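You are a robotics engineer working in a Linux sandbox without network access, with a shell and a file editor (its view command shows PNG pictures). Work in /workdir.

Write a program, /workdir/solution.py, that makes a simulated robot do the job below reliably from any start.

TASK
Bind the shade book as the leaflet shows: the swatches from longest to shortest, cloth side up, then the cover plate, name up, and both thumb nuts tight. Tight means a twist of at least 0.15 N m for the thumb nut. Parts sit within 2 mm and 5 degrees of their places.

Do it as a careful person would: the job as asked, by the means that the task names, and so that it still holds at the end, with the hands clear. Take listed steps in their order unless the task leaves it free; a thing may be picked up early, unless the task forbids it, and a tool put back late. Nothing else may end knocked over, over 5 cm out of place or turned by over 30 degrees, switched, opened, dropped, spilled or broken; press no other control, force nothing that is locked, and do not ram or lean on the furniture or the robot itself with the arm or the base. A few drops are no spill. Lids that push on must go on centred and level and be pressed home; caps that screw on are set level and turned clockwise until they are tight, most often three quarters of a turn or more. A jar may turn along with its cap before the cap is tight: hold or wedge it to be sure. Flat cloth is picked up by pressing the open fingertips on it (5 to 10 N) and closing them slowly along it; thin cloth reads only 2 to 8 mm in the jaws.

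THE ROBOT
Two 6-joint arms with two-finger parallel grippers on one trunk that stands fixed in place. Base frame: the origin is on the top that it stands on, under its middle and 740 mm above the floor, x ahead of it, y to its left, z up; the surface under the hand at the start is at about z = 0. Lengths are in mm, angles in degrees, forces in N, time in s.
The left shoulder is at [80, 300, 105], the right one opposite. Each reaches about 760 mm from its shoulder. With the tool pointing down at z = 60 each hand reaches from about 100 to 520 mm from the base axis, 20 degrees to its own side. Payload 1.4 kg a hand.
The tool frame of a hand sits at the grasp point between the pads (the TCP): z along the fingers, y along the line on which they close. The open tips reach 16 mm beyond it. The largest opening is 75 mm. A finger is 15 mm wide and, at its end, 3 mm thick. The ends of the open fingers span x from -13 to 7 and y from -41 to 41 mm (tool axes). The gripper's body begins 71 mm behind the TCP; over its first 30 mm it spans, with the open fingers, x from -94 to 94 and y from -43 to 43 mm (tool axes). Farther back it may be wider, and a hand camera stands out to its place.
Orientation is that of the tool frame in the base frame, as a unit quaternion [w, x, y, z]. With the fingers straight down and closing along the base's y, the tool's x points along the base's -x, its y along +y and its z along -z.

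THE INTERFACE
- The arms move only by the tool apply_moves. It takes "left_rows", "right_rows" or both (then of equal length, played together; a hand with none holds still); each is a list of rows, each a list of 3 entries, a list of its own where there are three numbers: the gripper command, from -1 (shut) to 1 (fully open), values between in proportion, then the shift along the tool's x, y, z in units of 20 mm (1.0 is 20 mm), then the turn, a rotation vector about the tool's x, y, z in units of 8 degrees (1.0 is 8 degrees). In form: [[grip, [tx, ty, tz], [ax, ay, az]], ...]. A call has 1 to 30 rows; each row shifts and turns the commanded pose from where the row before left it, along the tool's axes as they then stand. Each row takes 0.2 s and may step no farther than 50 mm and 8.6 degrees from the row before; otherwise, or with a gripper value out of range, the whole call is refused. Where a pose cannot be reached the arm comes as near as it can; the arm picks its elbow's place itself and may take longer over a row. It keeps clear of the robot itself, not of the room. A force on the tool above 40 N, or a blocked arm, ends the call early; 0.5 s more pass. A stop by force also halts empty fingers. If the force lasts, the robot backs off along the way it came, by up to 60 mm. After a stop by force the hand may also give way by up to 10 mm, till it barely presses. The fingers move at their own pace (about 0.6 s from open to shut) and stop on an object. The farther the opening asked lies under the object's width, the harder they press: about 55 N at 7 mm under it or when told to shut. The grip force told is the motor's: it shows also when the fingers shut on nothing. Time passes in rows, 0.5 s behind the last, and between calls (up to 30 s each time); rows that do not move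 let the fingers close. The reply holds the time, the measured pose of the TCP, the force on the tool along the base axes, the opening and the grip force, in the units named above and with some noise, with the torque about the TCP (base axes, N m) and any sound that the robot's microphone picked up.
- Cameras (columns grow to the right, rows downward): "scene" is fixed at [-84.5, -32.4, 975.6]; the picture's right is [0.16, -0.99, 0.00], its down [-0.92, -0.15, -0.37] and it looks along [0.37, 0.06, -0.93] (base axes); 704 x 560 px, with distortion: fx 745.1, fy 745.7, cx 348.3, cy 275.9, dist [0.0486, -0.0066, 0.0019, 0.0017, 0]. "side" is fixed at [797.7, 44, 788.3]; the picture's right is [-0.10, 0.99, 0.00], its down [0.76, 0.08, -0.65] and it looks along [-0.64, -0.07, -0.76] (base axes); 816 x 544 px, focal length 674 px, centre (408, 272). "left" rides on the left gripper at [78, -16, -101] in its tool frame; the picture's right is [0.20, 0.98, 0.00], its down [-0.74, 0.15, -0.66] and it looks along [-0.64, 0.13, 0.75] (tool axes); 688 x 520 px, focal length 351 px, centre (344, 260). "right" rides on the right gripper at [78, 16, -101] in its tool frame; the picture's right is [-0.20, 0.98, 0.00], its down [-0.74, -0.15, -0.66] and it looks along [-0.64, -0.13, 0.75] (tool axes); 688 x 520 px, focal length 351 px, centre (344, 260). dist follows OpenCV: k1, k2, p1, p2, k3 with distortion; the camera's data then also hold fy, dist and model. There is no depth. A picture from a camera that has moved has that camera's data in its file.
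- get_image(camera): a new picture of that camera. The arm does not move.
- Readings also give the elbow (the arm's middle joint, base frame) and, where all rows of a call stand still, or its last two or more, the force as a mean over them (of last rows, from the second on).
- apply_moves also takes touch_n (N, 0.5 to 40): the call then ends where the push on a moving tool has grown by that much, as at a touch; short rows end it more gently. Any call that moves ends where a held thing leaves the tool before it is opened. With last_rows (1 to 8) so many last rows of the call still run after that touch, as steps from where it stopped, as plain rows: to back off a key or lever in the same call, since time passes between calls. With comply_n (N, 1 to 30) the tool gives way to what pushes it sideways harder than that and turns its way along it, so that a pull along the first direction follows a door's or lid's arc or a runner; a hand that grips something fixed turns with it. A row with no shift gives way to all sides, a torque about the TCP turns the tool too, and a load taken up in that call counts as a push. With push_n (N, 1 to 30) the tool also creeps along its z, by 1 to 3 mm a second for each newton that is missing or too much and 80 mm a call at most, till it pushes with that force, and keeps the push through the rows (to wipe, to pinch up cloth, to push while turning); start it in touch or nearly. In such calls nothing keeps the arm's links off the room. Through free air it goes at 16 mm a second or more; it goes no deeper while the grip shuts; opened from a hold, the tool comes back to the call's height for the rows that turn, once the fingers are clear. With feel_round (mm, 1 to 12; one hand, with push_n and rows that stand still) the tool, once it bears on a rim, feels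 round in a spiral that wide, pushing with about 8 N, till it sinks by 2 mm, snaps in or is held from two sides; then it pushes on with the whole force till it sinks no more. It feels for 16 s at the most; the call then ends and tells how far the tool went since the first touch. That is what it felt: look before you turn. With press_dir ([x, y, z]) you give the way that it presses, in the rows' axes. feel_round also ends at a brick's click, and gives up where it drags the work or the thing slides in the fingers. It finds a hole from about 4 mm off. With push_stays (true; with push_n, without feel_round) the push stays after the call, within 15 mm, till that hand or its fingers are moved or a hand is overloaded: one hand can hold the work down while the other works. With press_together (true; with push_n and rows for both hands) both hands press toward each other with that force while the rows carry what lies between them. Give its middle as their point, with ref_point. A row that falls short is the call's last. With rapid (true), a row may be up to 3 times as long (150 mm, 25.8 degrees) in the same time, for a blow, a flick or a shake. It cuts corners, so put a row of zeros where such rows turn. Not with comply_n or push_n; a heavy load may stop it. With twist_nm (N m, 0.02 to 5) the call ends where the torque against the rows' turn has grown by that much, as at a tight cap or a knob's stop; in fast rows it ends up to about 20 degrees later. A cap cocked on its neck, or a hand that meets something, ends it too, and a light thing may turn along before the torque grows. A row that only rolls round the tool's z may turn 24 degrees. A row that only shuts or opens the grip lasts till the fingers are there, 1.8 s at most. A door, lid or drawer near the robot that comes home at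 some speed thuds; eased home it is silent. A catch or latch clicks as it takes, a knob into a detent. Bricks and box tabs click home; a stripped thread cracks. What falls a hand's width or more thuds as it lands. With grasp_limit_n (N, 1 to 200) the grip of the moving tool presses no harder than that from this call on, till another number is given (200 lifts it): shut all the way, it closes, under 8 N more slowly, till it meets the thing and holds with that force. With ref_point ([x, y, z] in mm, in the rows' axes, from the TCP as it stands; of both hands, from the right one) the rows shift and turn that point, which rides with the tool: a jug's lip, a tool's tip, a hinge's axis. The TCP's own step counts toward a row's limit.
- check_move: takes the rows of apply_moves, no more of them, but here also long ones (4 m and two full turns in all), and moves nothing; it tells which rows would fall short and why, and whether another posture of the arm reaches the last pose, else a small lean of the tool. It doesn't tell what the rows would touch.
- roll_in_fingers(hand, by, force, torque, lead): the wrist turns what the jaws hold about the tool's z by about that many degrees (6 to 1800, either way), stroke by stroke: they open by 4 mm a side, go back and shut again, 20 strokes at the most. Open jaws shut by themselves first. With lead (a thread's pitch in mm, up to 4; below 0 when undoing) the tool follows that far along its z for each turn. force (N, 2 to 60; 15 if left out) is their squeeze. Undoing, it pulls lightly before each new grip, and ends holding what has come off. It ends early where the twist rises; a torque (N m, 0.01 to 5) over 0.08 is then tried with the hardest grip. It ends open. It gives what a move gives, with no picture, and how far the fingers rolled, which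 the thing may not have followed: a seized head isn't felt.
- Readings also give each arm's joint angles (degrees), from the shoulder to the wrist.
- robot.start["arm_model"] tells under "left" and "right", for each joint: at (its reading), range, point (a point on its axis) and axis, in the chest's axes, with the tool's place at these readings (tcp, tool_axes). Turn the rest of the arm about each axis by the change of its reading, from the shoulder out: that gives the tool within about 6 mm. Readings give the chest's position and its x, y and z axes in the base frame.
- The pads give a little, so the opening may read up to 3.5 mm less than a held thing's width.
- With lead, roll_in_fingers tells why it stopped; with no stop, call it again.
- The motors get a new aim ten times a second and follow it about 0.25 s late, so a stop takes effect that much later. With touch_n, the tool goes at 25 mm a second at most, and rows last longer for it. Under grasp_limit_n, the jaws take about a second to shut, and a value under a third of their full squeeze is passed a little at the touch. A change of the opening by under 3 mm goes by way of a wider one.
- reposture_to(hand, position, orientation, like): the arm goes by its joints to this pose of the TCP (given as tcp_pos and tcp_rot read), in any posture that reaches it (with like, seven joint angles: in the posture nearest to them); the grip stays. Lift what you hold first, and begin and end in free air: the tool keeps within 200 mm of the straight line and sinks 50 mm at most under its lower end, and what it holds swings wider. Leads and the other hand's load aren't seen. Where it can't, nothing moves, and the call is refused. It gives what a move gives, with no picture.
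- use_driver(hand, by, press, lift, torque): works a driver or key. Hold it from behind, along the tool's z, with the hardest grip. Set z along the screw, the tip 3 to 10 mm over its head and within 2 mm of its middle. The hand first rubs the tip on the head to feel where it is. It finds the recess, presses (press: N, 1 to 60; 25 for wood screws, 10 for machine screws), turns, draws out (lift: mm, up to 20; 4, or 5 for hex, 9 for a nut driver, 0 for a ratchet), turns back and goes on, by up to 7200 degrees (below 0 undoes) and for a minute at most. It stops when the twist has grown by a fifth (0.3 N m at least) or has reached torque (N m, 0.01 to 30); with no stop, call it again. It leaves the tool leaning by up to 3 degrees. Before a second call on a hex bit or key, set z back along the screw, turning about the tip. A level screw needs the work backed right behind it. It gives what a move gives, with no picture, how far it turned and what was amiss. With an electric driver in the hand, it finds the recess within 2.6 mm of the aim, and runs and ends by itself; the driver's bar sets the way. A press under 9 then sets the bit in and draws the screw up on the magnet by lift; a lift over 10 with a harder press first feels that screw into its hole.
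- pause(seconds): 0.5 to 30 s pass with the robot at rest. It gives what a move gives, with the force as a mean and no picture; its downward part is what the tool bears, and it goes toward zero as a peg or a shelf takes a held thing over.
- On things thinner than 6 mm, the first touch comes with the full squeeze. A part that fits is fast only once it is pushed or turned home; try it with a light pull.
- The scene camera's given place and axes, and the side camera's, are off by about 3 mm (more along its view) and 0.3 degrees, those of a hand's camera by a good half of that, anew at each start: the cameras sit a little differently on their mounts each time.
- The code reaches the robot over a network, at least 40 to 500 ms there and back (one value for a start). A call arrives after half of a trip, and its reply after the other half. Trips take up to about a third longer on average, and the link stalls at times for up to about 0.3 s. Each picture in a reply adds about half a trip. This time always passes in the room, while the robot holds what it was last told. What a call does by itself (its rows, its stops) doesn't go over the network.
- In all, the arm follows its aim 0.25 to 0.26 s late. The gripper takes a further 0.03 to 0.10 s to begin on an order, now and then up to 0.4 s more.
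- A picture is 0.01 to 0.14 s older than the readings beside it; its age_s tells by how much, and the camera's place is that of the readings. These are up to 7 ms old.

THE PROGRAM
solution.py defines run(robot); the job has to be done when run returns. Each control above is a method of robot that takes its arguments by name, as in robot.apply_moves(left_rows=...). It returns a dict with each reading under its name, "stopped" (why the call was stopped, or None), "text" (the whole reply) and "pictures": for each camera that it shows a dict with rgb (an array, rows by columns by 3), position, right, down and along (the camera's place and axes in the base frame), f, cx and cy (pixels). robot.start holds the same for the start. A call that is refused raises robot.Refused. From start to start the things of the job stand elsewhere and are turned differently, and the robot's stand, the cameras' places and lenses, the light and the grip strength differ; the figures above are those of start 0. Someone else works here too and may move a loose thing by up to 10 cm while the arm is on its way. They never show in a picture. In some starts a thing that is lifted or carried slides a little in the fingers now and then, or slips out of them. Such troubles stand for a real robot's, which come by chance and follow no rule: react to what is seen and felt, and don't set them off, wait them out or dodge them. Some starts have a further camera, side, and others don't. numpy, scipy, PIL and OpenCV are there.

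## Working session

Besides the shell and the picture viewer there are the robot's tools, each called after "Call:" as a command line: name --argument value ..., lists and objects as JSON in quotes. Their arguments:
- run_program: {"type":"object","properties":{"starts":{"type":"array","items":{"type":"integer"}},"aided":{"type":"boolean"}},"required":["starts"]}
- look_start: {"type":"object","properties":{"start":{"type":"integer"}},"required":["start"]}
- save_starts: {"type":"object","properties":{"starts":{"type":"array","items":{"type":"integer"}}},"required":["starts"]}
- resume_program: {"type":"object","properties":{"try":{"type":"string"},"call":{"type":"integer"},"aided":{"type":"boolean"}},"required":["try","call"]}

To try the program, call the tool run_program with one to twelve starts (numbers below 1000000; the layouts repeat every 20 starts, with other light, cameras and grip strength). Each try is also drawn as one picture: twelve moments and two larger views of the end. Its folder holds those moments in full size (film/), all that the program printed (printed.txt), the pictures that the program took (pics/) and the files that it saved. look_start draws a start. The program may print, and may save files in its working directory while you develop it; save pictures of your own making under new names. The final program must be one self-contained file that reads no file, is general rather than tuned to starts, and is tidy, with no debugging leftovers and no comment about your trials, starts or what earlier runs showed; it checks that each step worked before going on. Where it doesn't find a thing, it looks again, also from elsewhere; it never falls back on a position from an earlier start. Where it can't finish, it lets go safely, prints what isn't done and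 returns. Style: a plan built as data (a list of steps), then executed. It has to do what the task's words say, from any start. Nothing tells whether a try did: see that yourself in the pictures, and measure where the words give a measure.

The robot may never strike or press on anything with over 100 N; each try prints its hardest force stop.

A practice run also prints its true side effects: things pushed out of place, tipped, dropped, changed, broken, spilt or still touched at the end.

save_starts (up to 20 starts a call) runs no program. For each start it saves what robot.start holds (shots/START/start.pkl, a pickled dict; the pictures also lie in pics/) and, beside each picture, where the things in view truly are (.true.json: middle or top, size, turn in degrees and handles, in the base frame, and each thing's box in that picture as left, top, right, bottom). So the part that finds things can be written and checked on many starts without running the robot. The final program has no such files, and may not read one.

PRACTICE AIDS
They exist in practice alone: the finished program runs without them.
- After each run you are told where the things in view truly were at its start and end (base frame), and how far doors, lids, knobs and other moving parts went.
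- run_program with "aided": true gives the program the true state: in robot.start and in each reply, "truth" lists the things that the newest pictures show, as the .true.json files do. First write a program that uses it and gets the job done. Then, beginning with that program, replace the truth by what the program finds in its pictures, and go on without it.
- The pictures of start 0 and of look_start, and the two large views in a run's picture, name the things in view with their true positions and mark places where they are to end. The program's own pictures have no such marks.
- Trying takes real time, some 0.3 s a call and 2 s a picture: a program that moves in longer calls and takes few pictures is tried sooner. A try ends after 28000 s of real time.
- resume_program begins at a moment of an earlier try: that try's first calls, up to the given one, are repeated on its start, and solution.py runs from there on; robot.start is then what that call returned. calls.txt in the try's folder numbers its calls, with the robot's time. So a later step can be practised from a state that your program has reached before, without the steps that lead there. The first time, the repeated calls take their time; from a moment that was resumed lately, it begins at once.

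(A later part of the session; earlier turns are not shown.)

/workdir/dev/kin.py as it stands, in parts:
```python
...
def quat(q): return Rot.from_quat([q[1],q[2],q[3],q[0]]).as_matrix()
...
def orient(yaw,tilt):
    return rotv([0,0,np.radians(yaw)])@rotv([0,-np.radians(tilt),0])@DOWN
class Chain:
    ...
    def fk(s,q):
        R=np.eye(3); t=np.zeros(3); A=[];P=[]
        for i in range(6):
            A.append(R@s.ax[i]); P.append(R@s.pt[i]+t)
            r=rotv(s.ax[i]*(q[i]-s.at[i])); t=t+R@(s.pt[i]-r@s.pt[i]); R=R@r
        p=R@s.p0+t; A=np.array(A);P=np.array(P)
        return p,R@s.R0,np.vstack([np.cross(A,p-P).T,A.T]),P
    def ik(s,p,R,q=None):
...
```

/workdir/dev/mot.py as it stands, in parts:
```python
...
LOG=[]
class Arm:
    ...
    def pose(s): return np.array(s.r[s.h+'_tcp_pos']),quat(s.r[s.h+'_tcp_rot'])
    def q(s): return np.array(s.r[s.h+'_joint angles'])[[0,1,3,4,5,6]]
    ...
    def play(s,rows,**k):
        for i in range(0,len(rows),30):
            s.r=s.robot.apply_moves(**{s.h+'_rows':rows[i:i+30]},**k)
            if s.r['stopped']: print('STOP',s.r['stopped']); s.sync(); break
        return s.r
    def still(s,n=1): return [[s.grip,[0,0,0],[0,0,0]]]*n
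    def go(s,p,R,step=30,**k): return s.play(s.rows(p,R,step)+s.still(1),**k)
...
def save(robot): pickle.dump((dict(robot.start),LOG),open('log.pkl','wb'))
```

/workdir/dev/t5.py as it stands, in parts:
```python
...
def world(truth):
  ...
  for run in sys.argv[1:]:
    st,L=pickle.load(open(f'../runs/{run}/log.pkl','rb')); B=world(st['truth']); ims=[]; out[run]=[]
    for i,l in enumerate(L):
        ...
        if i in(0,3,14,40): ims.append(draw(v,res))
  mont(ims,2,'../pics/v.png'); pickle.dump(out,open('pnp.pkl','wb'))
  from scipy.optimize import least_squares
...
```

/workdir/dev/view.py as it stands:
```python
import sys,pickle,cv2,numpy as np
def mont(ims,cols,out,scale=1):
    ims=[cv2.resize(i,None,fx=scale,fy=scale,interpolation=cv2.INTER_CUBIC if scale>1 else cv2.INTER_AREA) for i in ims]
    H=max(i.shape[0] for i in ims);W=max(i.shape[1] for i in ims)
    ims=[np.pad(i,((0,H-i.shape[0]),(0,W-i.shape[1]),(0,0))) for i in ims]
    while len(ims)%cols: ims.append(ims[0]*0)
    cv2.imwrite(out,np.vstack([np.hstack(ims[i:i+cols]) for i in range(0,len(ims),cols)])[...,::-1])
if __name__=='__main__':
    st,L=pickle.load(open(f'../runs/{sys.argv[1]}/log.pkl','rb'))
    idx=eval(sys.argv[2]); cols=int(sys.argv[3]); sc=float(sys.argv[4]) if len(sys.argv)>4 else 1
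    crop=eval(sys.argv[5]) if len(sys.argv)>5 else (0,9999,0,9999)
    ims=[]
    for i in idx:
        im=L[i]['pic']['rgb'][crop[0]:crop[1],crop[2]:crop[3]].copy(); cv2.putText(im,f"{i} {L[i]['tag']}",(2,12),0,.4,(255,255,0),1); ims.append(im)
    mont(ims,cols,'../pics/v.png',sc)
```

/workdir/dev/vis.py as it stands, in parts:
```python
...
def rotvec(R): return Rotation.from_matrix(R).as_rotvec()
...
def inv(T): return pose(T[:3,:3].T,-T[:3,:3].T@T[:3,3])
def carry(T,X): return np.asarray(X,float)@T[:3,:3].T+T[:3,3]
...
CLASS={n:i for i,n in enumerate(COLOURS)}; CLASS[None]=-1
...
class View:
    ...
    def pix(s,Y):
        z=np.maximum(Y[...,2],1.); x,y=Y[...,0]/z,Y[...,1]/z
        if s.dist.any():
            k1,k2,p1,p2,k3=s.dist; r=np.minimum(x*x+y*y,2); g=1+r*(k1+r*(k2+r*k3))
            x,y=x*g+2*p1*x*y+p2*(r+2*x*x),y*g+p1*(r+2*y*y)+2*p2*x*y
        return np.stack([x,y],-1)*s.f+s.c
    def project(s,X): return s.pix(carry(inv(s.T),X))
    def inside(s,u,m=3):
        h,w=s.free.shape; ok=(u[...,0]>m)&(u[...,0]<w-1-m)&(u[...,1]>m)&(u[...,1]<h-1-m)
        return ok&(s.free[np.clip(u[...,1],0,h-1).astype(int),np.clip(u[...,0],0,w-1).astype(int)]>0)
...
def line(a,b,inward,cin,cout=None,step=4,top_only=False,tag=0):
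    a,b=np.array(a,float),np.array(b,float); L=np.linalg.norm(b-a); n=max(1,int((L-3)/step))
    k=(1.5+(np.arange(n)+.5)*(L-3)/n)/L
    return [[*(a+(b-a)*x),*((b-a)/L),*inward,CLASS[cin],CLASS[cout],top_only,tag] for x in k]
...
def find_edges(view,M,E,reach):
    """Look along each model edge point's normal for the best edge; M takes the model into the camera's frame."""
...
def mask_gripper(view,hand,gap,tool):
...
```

View /workdir/pics/v.png

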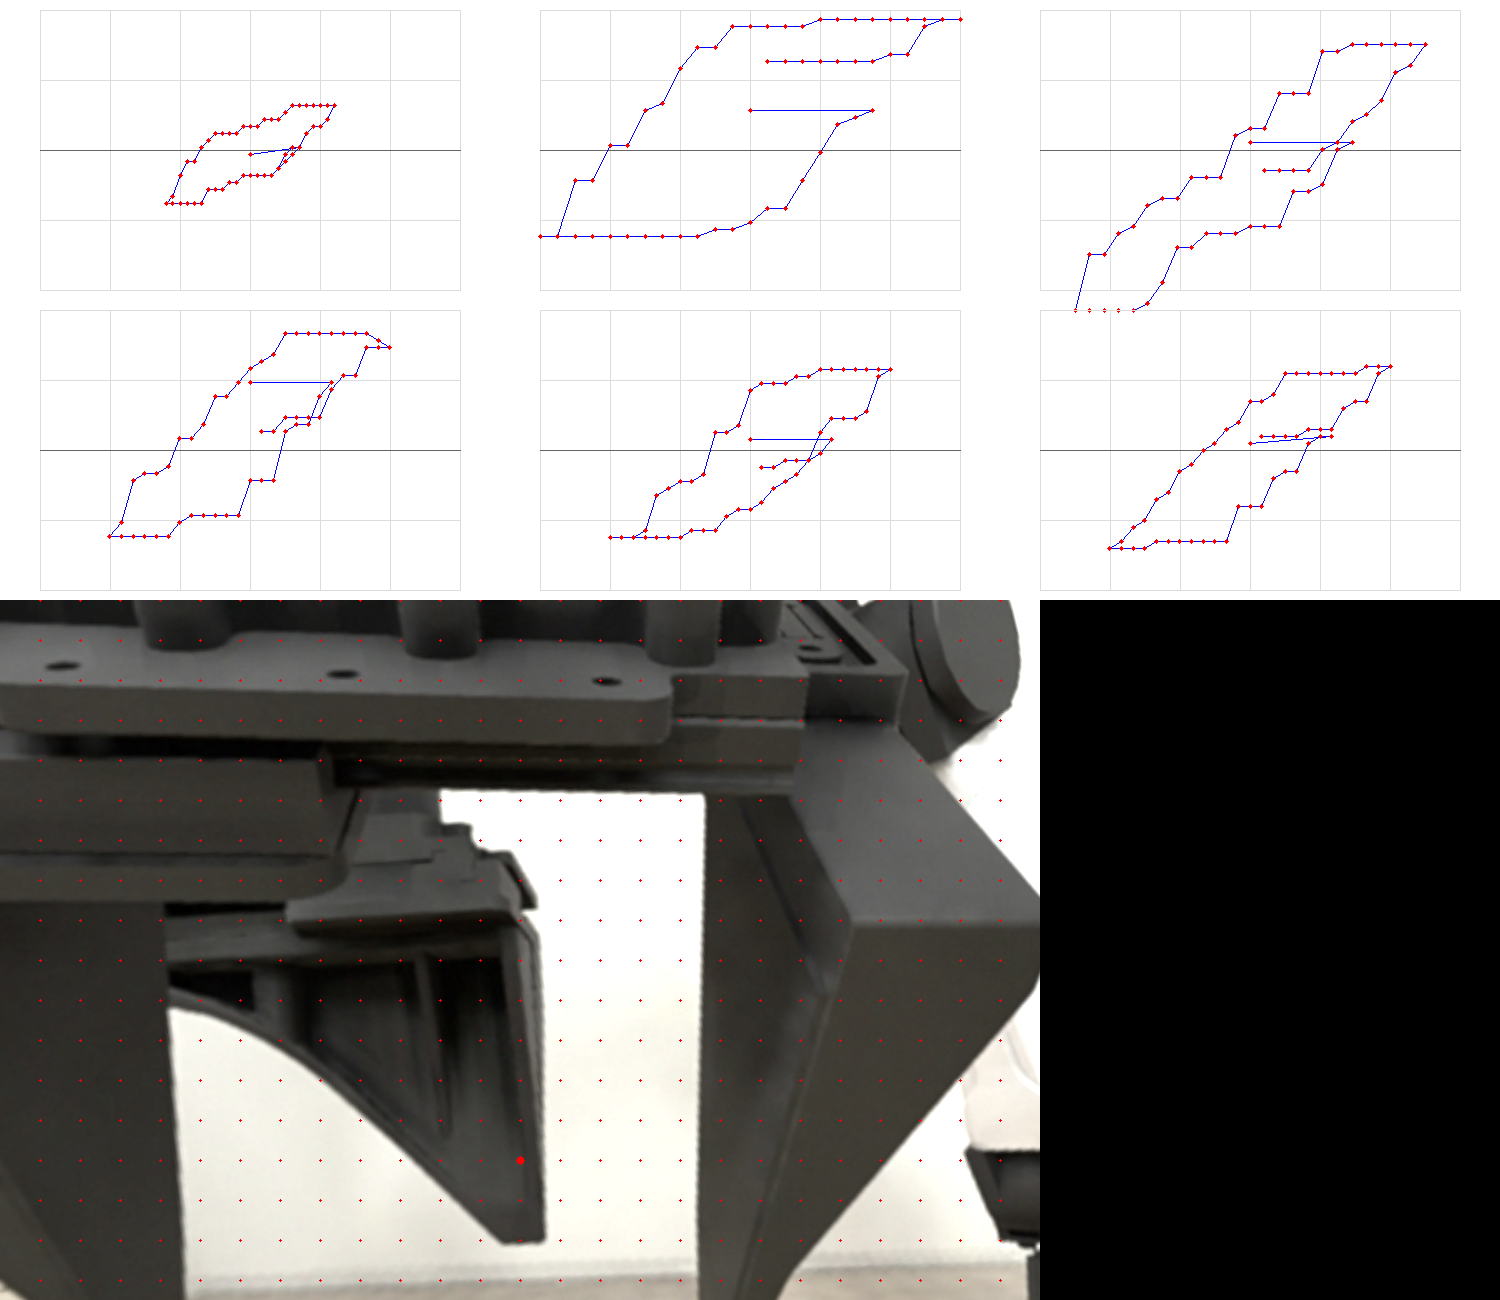

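```bash
cd /workdir/dev; cat > t8.py <<'E'
import pickle
from vis import *
from t5 import world
from view import mont
out=pickle.load(open('pnp.pkl','rb')); ims=[]
for run in out:
  st,L=pickle.load(open(f'../runs/{run}/log.pkl','rb')); B=world(st['truth']); bk=[b for b in B if b.name=='back'][0]
  for i in(0,19,45):
    v=View(L[i]['pic']); v.T=out[run][i][2]
    c=carry(bk.T,[-26,0,0]); d=c-v.T[:3,3]; d[2]=0; d/=np.linalg.norm(d); s=np.cross(d,[0,0,1])
    a,z=np.meshgrid(np.arange(-8,8,1/16),np.arange(42,-4,-1/16)); u=v.project(c+a[...,None]*s+z[...,None]*[0,0,1]).astype(np.float32)
    o=cv2.remap(v.rgb,u[...,0],u[...,1],cv2.INTER_CUBIC)
    for k in range(0,42,5): cv2.line(o,(0,(42-k)*16),(30,(42-k)*16),(0,255,255)); cv2.putText(o,str(k),(32,(42-k)*16+4),0,.4,(0,255,255))
    for k in range(-4,5): cv2.line(o,((k+8)*16,0),((k+8)*16,20 if k else 50),(0,255,255))
    ims.append(o)
mont(ims,6,'../pics/v.png')
E
python3 t8.py
```

```text
(no output)
```

View /workdir/pics/v.png

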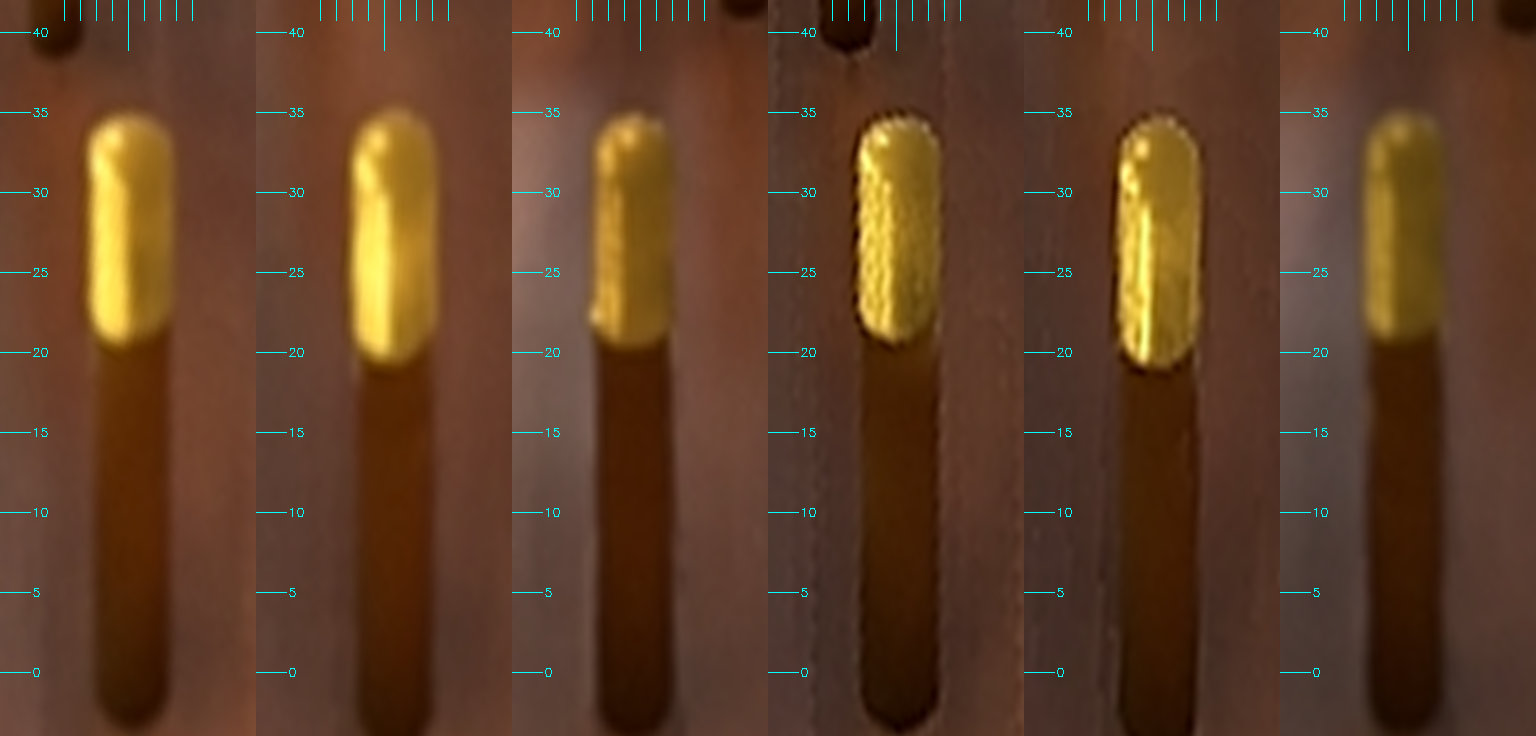

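```bash
cd /workdir/dev; cat > e4.py <<'E'
def run(robot):
    import sys; sys.stdout=open('out.txt','w')
    a=Arm(robot,'right')
    a.go([400,-20,105],orient(0,24))
    q0,_=a.chain.ik(a.cp,a.cR); D=[]; band=np.array([.6,1.5,.75,.7,.7,.6])
    def to(d):
        p,R,_,_=a.chain.fk(q0+np.radians(d)); return a.rows(p,R)
    def rec(m,x):
        p,R=a.pose(); q,_=a.chain.ik(p,R,q0); D.append((m,x,np.degrees(q-q0),p,a.q()))
    # A: re-approach
    for x in list(np.arange(0,1.6,.08))+[.8]*5:
        a.play(to(x-2*band-1.2)+a.still(1)+to(x-.6+0*band)+to(x+0*band)); rec('A',x)
    # C: decaying dither
    for x in list(np.arange(0,1.6,.08))+[.8]*5:
        rows=[]
        for k,amp in enumerate([2.2,1.9,1.6,1.4,1.2,1.0,.8,.6]): rows+=to(x+(-1)**k*amp*band)
        a.play(rows+to(x+0*band)); rec('C',x)
    # B: pulses
    for rep in range(2):
      for amp in np.arange(1,2.6,.15):
        for sg in(1,-1):
            p,R=a.pose(); q,_=a.chain.ik(p,R,q0); c=np.degrees(q-q0)-(D[49][2]-.8)
            a.play(to(c)+to(c+sg*amp*band)+to(c)); rec('B',sg*amp)
    LOG.append(D)
    save(robot); sys.stdout.flush()
E
cat kin.py mot.py e4.py > ../solution.py
```

```text
(no output)
```

Call:
run_program --starts '[4]'

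```text
start 4: the program ran to its end; ended at 216 s after 95 calls; force stops 0; side effects: none; picture: runs/006_start4/film.png
truly, at the start (base frame, mm): blue swatch middle [337.0, -210.0, 22.0], turned -90.0 degrees; red swatch middle [348.0, 260.0, 22.0], turned -90.0 degrees; green swatch middle [359.0, 80.0, 22.0], turned -90.0 degrees; black swatch middle [405.0, 170.0, 22.0], turned -90.0 degrees; yellow swatch middle [416.0, -120.0, 22.0], turned -90.0 degrees; pink swatch middle [256.0, -120.0, 22.0], turned -90.0 degrees; teal swatch middle [247.0, 170.0, 22.0], turned -90.0 degrees; cover plate middle [424.0, -300.0, 22.0], turned -90.0 degrees; thumb nut middle [182.0, -365.0, 7.0], turned -58.0 degrees; thumb nut middle [279.0, -370.0, 7.0], turned -141.0 degrees; shade book back middle [335.0, -20.0, 34.0], turned -90.0 degrees; shade book board middle [340.0, -20.0, 10.0], turned -90.0 degrees; shade book leaflet middle [623.0, -19.0, 133.0], turned -90.0 degrees
truly, at the end (base frame, mm): blue swatch middle [337.0, -210.0, 22.0], turned -90.0 degrees; red swatch middle [348.0, 260.0, 22.0], turned -90.0 degrees; green swatch middle [359.0, 80.0, 22.0], turned -90.0 degrees; black swatch middle [405.0, 170.0, 22.0], turned -90.0 degrees; yellow swatch middle [416.0, -120.0, 22.0], turned -90.0 degrees; pink swatch middle [256.0, -120.0, 22.0], turned -90.0 degrees; teal swatch middle [247.0, 170.0, 22.0], turned -90.0 degrees; cover plate middle [424.0, -300.0, 22.0], turned -90.0 degrees; thumb nut middle [182.0, -365.0, 7.0], turned -58.0 degrees; thumb nut middle [279.0, -370.0, 7.0], turned -141.0 degrees; shade book back middle [335.0, -20.0, 34.0], turned -90.0 degrees; shade book board middle [340.0, -20.0, 10.0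], turned -90.0 degrees; shade book leaflet middle [623.0, -19.0, 133.0], turned -90.0 degrees
```

```bash
cd /workdir/dev; cat > t9.py <<'E'
import pickle,numpy as np,glob
np.set_printoptions(precision=2,suppress=True,linewidth=220)
st,L=pickle.load(open(sorted(glob.glob('../runs/*/log.pkl'))[-1],'rb')); D=L[-1]
for m in 'AC':
    d=[x for x in D if x[0]==m]; x=np.array([a[1] for a in d]); q=np.array([a[2] for a in d]); P=np.array([a[3] for a in d])
    print(m); print((q-x[:,None]).T); c=np.polyfit(x,P,1); print('resid',(P-x[:,None]*c[0]-c[1]).std(0),'rep',P[-5:].std(0))
d=[x for x in D if x[0]=='B']; q=np.array([D[49][2]]+[a[2] for a in d]); dq=np.diff(q,axis=0); x=np.array([a[1] for a in d])
print(x[:22]);print(dq[:22].T)
E
python3 t9.py
```

```text
A
[[-0.52 -0.45 -0.49 -0.53 -0.62 -0.49 -0.59 -0.31 -0.65 -0.44 -0.38 -0.41 -0.3  -0.3  -0.39 -0.4  -0.45 -0.33 -0.37 -0.61 -0.46 -0.39 -0.48 -0.44 -0.55]
 [-1.16 -1.44 -1.03 -1.07 -1.29 -1.06 -0.97 -1.22 -1.54 -1.45 -1.42 -1.33 -0.78 -1.11 -1.25 -1.28 -1.4  -1.23 -1.3  -1.61 -1.65 -1.32 -1.86 -1.27 -1.17]
 [-0.93  0.   -0.6  -0.51 -0.86 -0.8  -0.93 -0.99 -0.36 -0.37 -0.18 -0.8  -1.28 -0.77 -0.69 -0.69 -0.27 -0.64 -0.64 -0.09  0.05 -0.44  0.15 -0.74 -0.92]
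 [-0.75 -1.38 -1.   -1.2  -0.69 -0.78 -0.83 -0.58 -0.94 -1.02 -0.72 -0.67 -0.78 -0.85 -0.98 -0.94 -1.14 -0.81 -1.02 -1.22 -1.4  -1.12 -1.1  -0.85 -0.83]
 [-0.95 -0.89 -0.85 -0.83 -1.21 -1.   -0.89 -0.92 -0.96 -0.96 -0.87 -0.86 -0.73 -0.75 -0.94 -0.73 -1.   -0.82 -0.78 -0.88 -1.14 -1.17 -0.9  -0.96 -1.04]
 [-0.75 -0.78 -0.78 -0.83 -0.84 -0.94 -0.93 -0.64 -0.84 -0.72 -0.71 -0.66 -0.68 -0.64 -0.94 -0.84 -0.59 -0.92 -0.75 -0.95 -0.96 -0.75 -1.11 -0.95 -0.82]]
resid [0.8  0.91 0.83] rep [0.85 1.03 0.49]
C
[[ 0.06 -0.08 -0.11  0.03 -0.07 -0.03  0.01 -0.04 -0.01  0.    0.06  0.   -0.05  0.03  0.02 -0.09  0.06  0.07  0.08  0.01  0.02  0.1  -0.09 -0.07 -0.05]
 [-0.02  0.6  -0.3   0.16 -0.31 -0.25 -0.05  0.17 -0.13  0.12 -0.13 -0.36  0.4  -0.07 -0.03  0.11 -0.1  -0.19  0.12 -0.27 -0.34  0.14 -0.23  0.04 -0.07]
 [ 0.28  0.03  0.27  0.02  0.4   0.37  0.71  0.31  0.23 -0.    0.45  0.75 -0.48  0.1  -0.21  0.37  0.17  0.19  0.23  0.33  0.3  -0.55  0.25  0.3   0.26]
 [ 0.33 -0.13 -0.1   0.07 -0.27 -0.16 -0.37  0.08  0.18  0.26 -0.16 -0.12  0.53  0.04  0.27  0.06  0.35 -0.07  0.04 -0.01 -0.07  0.33  0.05  0.06 -0.11]
 [-0.2  -0.11 -0.29  0.17 -0.14 -0.13  0.06  0.05 -0.09  0.04 -0.02  0.08 -0.04  0.05  0.02 -0.11 -0.08  0.12  0.07  0.07  0.03  0.05 -0.13 -0.13 -0.12]
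 [-0.05 -0.08 -0.15  0.22 -0.23 -0.02 -0.17 -0.05 -0.01  0.02 -0.04 -0.07 -0.06 -0.13 -0.    0.01 -0.07 -0.02 -0.02 -0.12 -0.13 -0.05 -0.07 -0.12 -0.03]]
resid [0.68 0.58 1.38] rep [0.44 0.81 1.22]
[ 1.   -1.    1.15 -1.15  1.3  -1.3   1.45 -1.45  1.6  -1.6   1.75 -1.75  1.9  -1.9   2.05 -2.05  2.2  -2.2   2.35 -2.35  2.5  -2.5 ]
[[-0.01  0.01  0.03 -0.08 -0.02  0.01  0.11 -0.    0.1   0.    0.01 -0.05  0.11 -0.16  0.23 -0.04  0.22 -0.19  0.17 -0.33  0.41 -0.15]
 [ 0.08 -0.08  0.17 -0.07 -0.    0.02  0.01 -0.03  0.59 -0.03  0.49 -0.14  0.94 -0.76  1.2  -0.45  1.43 -0.74  1.48 -1.15  1.42 -1.06]
 [-0.1   0.1  -0.19  0.04  0.02 -0.07  0.02  0.01  0.1  -0.36 -0.03  0.1  -0.    0.06  0.44 -0.72  0.37 -0.33  1.01 -0.39  0.65 -0.84]
 [ 0.12 -0.12  0.21 -0.07 -0.03  0.06  0.07 -0.07  0.25 -0.05  0.37 -0.13  0.56 -0.57  0.27  0.02  0.44 -0.44  0.15 -0.52  0.88 -0.42]
 [-0.09  0.09  0.   -0.11 -0.01  0.    0.12 -0.1  -0.01  0.06  0.21 -0.18  0.43 -0.34  0.54 -0.41  0.56 -0.42  0.46 -0.49  0.63 -0.46]
 [ 0.02 -0.02  0.05 -0.08 -0.02  0.01  0.11 -0.12  0.12 -0.07  0.1  -0.05  0.16 -0.19  0.1  -0.16  0.15 -0.13  0.05 -0.36  0.34 -0.11]]
```

```bash
cd /workdir/dev; cat > t10.py <<'E'
import pickle
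from vis import *
from kin import Chain,quat
from t5 import world
from scipy.optimize import least_squares
np.set_printoptions(precision=2,suppress=True,linewidth=200)
out=pickle.load(open('pnp.pkl','rb'))
for run,rows in out.items():
    st,L=pickle.load(open(f'../runs/{run}/log.pkl','rb'))
    for h in('right','left'):
        ch=Chain(st['arm_model'][h],np.array(st['chest position'])); D=[]
        for hh,T0,T1,r,tool,n in rows:
            if hh!=h: continue
            q=np.radians(r[h+'_joint angles'])[[0,1,3,4,5,6]]; p,R,J,_=ch.fk(q); D.append(np.r_[tool[:3,3]-p,np.degrees(rotvec(tool[:3,:3]@R.T))])
        print(np.mean(D,0),np.std(D,0))
    B=world(st['truth']); bk=[b for b in B if b.name=='back'][0]; obs=[]
    for l,row in zip(L,rows):
        v=View(l['pic']); v.T=row[2]; mask_gripper(v,l['h'],75,row[2]@inv(row[1])@row[4]); eye=carry(inv(bk.T),v.T[:3,3])
        for x in(-26,26):
            c=np.array([x,0,31.]); d=c-eye; d/=np.linalg.norm(d); s=np.cross(d,[0,0,1]); s/=np.linalg.norm(s); up=np.cross(s,d)
            E=[];K=[]
            for z in(-6,-4,-2):
                for k in(-1,1): E.append([*(c+[0,0,z]+2.5*k*s),0,0,1,*(-k*s),CLASS['brass'],-1,0,0]); K.append(0)
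            for z in(-25,-20,-15):
                for k in(-1,1): E.append([*(c+[0,0,z]+2.5*k*s),0,0,1,*(-k*s),CLASS['dark'],-1,0,0]); K.append(1)
            for a in(-.8,0,.8):
                n=up*np.cos(a)+s*np.sin(a); E.append([*(c+2.5*n),*np.cross(n,d),*(-n),CLASS['brass'],-1,0,0]); K.append(2+(a==0))
            E=np.array(E); M=inv(v.T)@bk.T; u=v.pix(carry(M,E[:,:3]))
            if not v.inside(u).all(): continue
            U,N,W=find_edges(v,M,E,4); r=((U-u)*N).sum(1); G=np.stack([((v.pix(carry(M,E[:,:3]+e))-u)*N).sum(1) for e in np.eye(3)],1)
            for i in range(len(E)):
                if W[i]>.4: obs.append((x,K[i],r[i],*G[i],-(G[i]@E[i,6:9])))
    o=np.array(obs)
    def f(p):
        j=(o[:,0]>0).astype(int); k=o[:,1].astype(int)
        return o[:,3]*p[0:2][j]+o[:,4]*p[2:4][j]+o[:,5]*p[4]+o[:,6]*p[5:9][k]-o[:,2]
    s=least_squares(f,np.zeros(9),loss='cauchy',f_scale=.4); print(len(o),'dx',s.x[:2],'dy',s.x[2:4],'dz',s.x[4],'dr',s.x[5:],np.median(np.abs(s.fun)),np.bincount(o[:,1].astype(int)))
E
python3 t10.py
```

```text
[-0.13  0.09  0.19  0.01  0.01  0.01] [0.28 0.24 0.29 0.07 0.06 0.05]
[ 0.03  0.14  0.07 -0.01 -0.01  0.  ] [0.2  0.21 0.24 0.05 0.05 0.05]
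717 dx [-1.95 -1.91] dy [-0.09 -0.09] dz 1.5003879597334686 dr [-0.07 -1.9   0.39  0.43] 0.2751178984374732 [476   3 156  82]
[-0.07 -0.05 -0.41  0.   -0.01  0.01] [0.18 0.18 0.26 0.04 0.05 0.06]
[-0.2  -0.02 -0.34 -0.    0.   -0.01] [0.17 0.24 0.24 0.05 0.06 0.06]
692 dx [-1.95 -1.93] dy [-0.1  -0.07] dz 1.4563717273501948 dr [-0.08 -2.05  0.4   0.38] 0.20901855757980026 [459   3 149  81]
```

```bash
cd /workdir/dev; cat > t11.py <<'E'
import pickle
from vis import *
from kin import quat
from view import mont
np.set_printoptions(precision=2,suppress=True,linewidth=200)
ims=[]
for s in range(20):
    d=pickle.load(open(f'../shots/{s}/start.pkl','rb')); o=[]
    for h in('right','left'):
        v=View(d['pictures'][h]); T=pose(quat(d[h+'_tcp_rot']),d[h+'_tcp_pos']); M=inv(T)@v.T
        if s==0: globals()['M0'+h]=M
        o+=[*M[:3,3],*np.degrees(rotvec(M[:3,:3]@globals()['M0'+h][:3,:3].T))]
        if h=='right' and s<12:
            im=np.hstack([v.rgb[212:252,225:265],v.rgb[177:217,416:456]]); im=cv2.resize(im,None,fx=4,fy=4,interpolation=cv2.INTER_CUBIC)
            for x in(80,240): cv2.drawMarker(im,(x,56),(255,0,0),0,8)
            ims.append(im)
    if s<12: print(s,np.array(o))
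mont(ims,4,'../pics/v.png')
E
python3 t11.py
```

```text
0 [  78.27   16.42 -101.3     0.      0.      0.     77.65  -17.11 -101.8     0.      0.      0.  ]
1 [  78.5    16.02 -101.44   -0.06    0.04   -0.02   76.92  -17.47 -101.95   -0.01   -0.09   -0.16]
2 [  77.91   15.58 -101.28   -0.03    0.05   -0.02   76.74  -15.53 -101.8    -0.07   -0.     -0.07]
3 [  78.16   16.6  -101.2    -0.12    0.12   -0.02   78.22  -17.26 -101.74   -0.04    0.06   -0.08]
4 [  78.04   16.16 -101.4    -0.06    0.11   -0.08   77.72  -17.17 -101.79    0.01    0.07   -0.12]
5 [  78.18   16.81 -101.33    0.      0.03   -0.01   78.3   -17.23 -101.65   -0.01   -0.07   -0.03]
6 [  76.74   15.59 -101.75    0.04    0.12   -0.07   77.71  -14.47 -102.13   -0.05    0.02   -0.07]
7 [  77.61   15.83 -101.28   -0.16    0.04   -0.01   76.51  -16.08 -101.74   -0.16   -0.08   -0.03]
8 [  78.14   16.57 -101.53   -0.04    0.15    0.     78.27  -17.32 -101.69   -0.05   -0.08   -0.09]
9 [  77.35   17.07 -101.73   -0.14    0.04    0.01   79.48  -16.32 -101.82   -0.11   -0.07   -0.09]
10 [  77.1    15.87 -101.44   -0.06    0.05   -0.12   77.43  -14.93 -101.93   -0.11   -0.04   -0.03]
11 [  77.63   15.18 -101.59   -0.04    0.17   -0.09   76.12  -15.38 -102.14   -0.02   -0.     -0.21]
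```

View /workdir/pics/v.png

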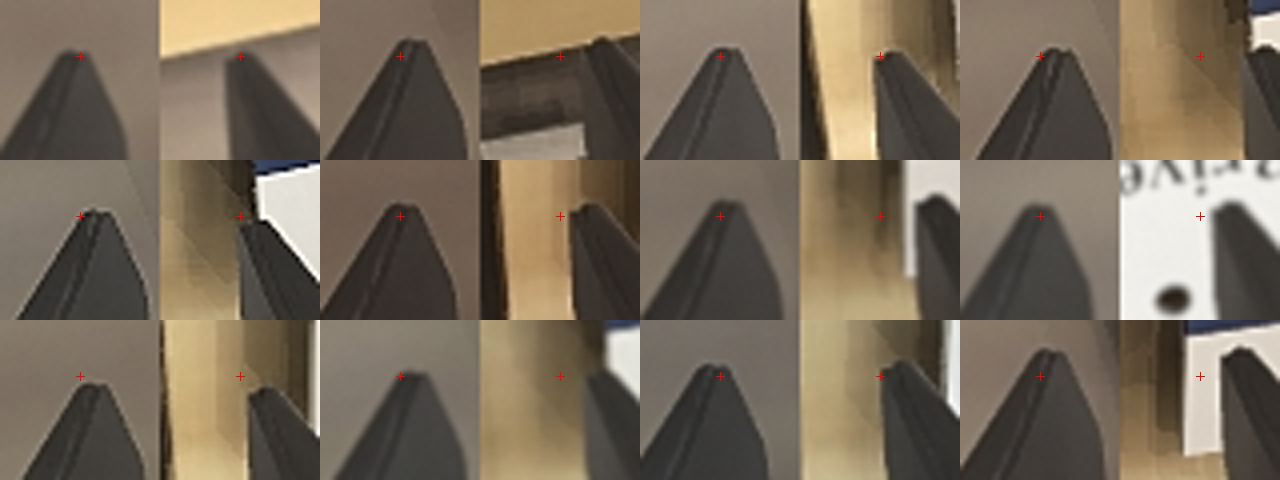

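```bash
cd /workdir/dev; cat > t12.py <<'E'
import pickle
from vis import *
from kin import quat
from view import mont
from scipy.optimize import least_squares
np.set_printoptions(precision=2,suppress=True,linewidth=200)
V=[]
for s in range(20):
    d=pickle.load(open(f'../shots/{s}/start.pkl','rb'))
    for h in('right','left'):
        v=View(d['pictures'][h]); T=pose(quat(d[h+'_tcp_rot']),d[h+'_tcp_pos']); v.T=inv(T)@v.T; v.gap=75.; V.append(v)
def model(p,gap):
    xc,zc,yc,xa,za,xb,xd,yd=p; E=[]
    for s in(-1,1):
        y=s*gap/2
        for a,b,inw,n in(((xc,y+s*yc,zc),(xd,y+s*yd,zc-22),(0,-s,0),10),((xc,y,zc),(xa,y,za),(0,s,0),4),((xa,y,za),(xb,y,za-25),(0,s,0),10),((xc,y+s*.2*yc,zc),(xc,y+s*.8*yc,zc),(-.7,0,-.7),2)):
            a,b=np.array(a),np.array(b)
            for k in np.linspace(.15,.9,n) if n>2 else (.2,.8): E.append([*(a+(b-a)*k),*((b-a)/np.linalg.norm(b-a)),*inw,CLASS['black'],-1,0,0])
    return np.array(E)
p=np.array([6,14,2,-5,15,-30,5,6.]); D=np.zeros((40,3))
for reach in(14,12,8,6,4,3,3):
    obs=[find_edges(v,inv(v.T)@pose(t=d),model(p,v.gap),reach) for v,d in zip(V,D)]
    def f(x):
        E=model(x[:8],75); out=[x[8:]*.15]
        for v,d,(U,N,W) in zip(V,x[8:].reshape(-1,3),obs): out.append(((v.pix(carry(inv(v.T),E[:,:3]+d))-U)*N).sum(1)*np.sqrt(W))
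        return np.concatenate(out)
    s=least_squares(f,np.r_[p,D.ravel()],loss='cauchy',f_scale=max(.5,reach/4),max_nfev=15); p=s.x[:8]; D=s.x[8:].reshape(-1,3); print(p,D.mean(0),D.std(0),np.median(np.abs(s.fun)))
print(D[::2].mean(0),D[1::2].mean(0),np.abs(D).max(0))
ims=[]
for i in(0,2,5,7,13,22):
    v=V[i]; im=cv2.resize(v.rgb[170:310,200:490],None,fx=2.4,fy=2.4,interpolation=cv2.INTER_CUBIC)
    for u in v.project(model(p,75)[:,:3]+D[i]): cv2.circle(im,tuple(int(x) for x in ((u-[200,170]+.5)*2.4-.5).round()),1,(0,255,0),-1)
    ims.append(im)
mont(ims,2,'../pics/v.png')
E
python3 t12.py
```

```text
[  5.56  14.15   2.71  -6.33  15.11 -25.32   6.03   6.36] [-0.  -0.3  0. ] [1.68 1.48 1.81] 0.19968929080737452
[  5.58  14.58   2.67  -6.32  14.8  -26.31   5.91   6.35] [-0.   -0.31  0.  ] [1.64 1.49 1.87] 0.14506413730151602
[  5.54  14.61   2.7   -6.37  14.8  -26.25   5.94   6.33] [-0.01 -0.3  -0.  ] [1.64 1.49 1.85] 0.14186058756620357
[  5.53  14.64   2.71  -6.37  14.8  -26.28   5.92   6.34] [-0.01 -0.31 -0.  ] [1.63 1.49 1.84] 0.1352379363033518
[  5.52  14.68   2.72  -6.35  14.79 -26.3    5.91   6.35] [-0.02 -0.31 -0.  ] [1.63 1.49 1.84] 0.12912874853977052
[  5.53  14.7    2.71  -6.32  14.8  -26.32   5.9    6.37] [-0.03 -0.31 -0.01] [1.63 1.49 1.84] 0.12532672576003517
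[  5.53  14.69   2.71  -6.33  14.79 -26.32   5.91   6.36] [-0.03 -0.31 -0.01] [1.63 1.49 1.84] 0.12616651277874363
[ 0.09 -0.27  0.28] [-0.14 -0.34 -0.29] [4.44 4.05 3.94]
```

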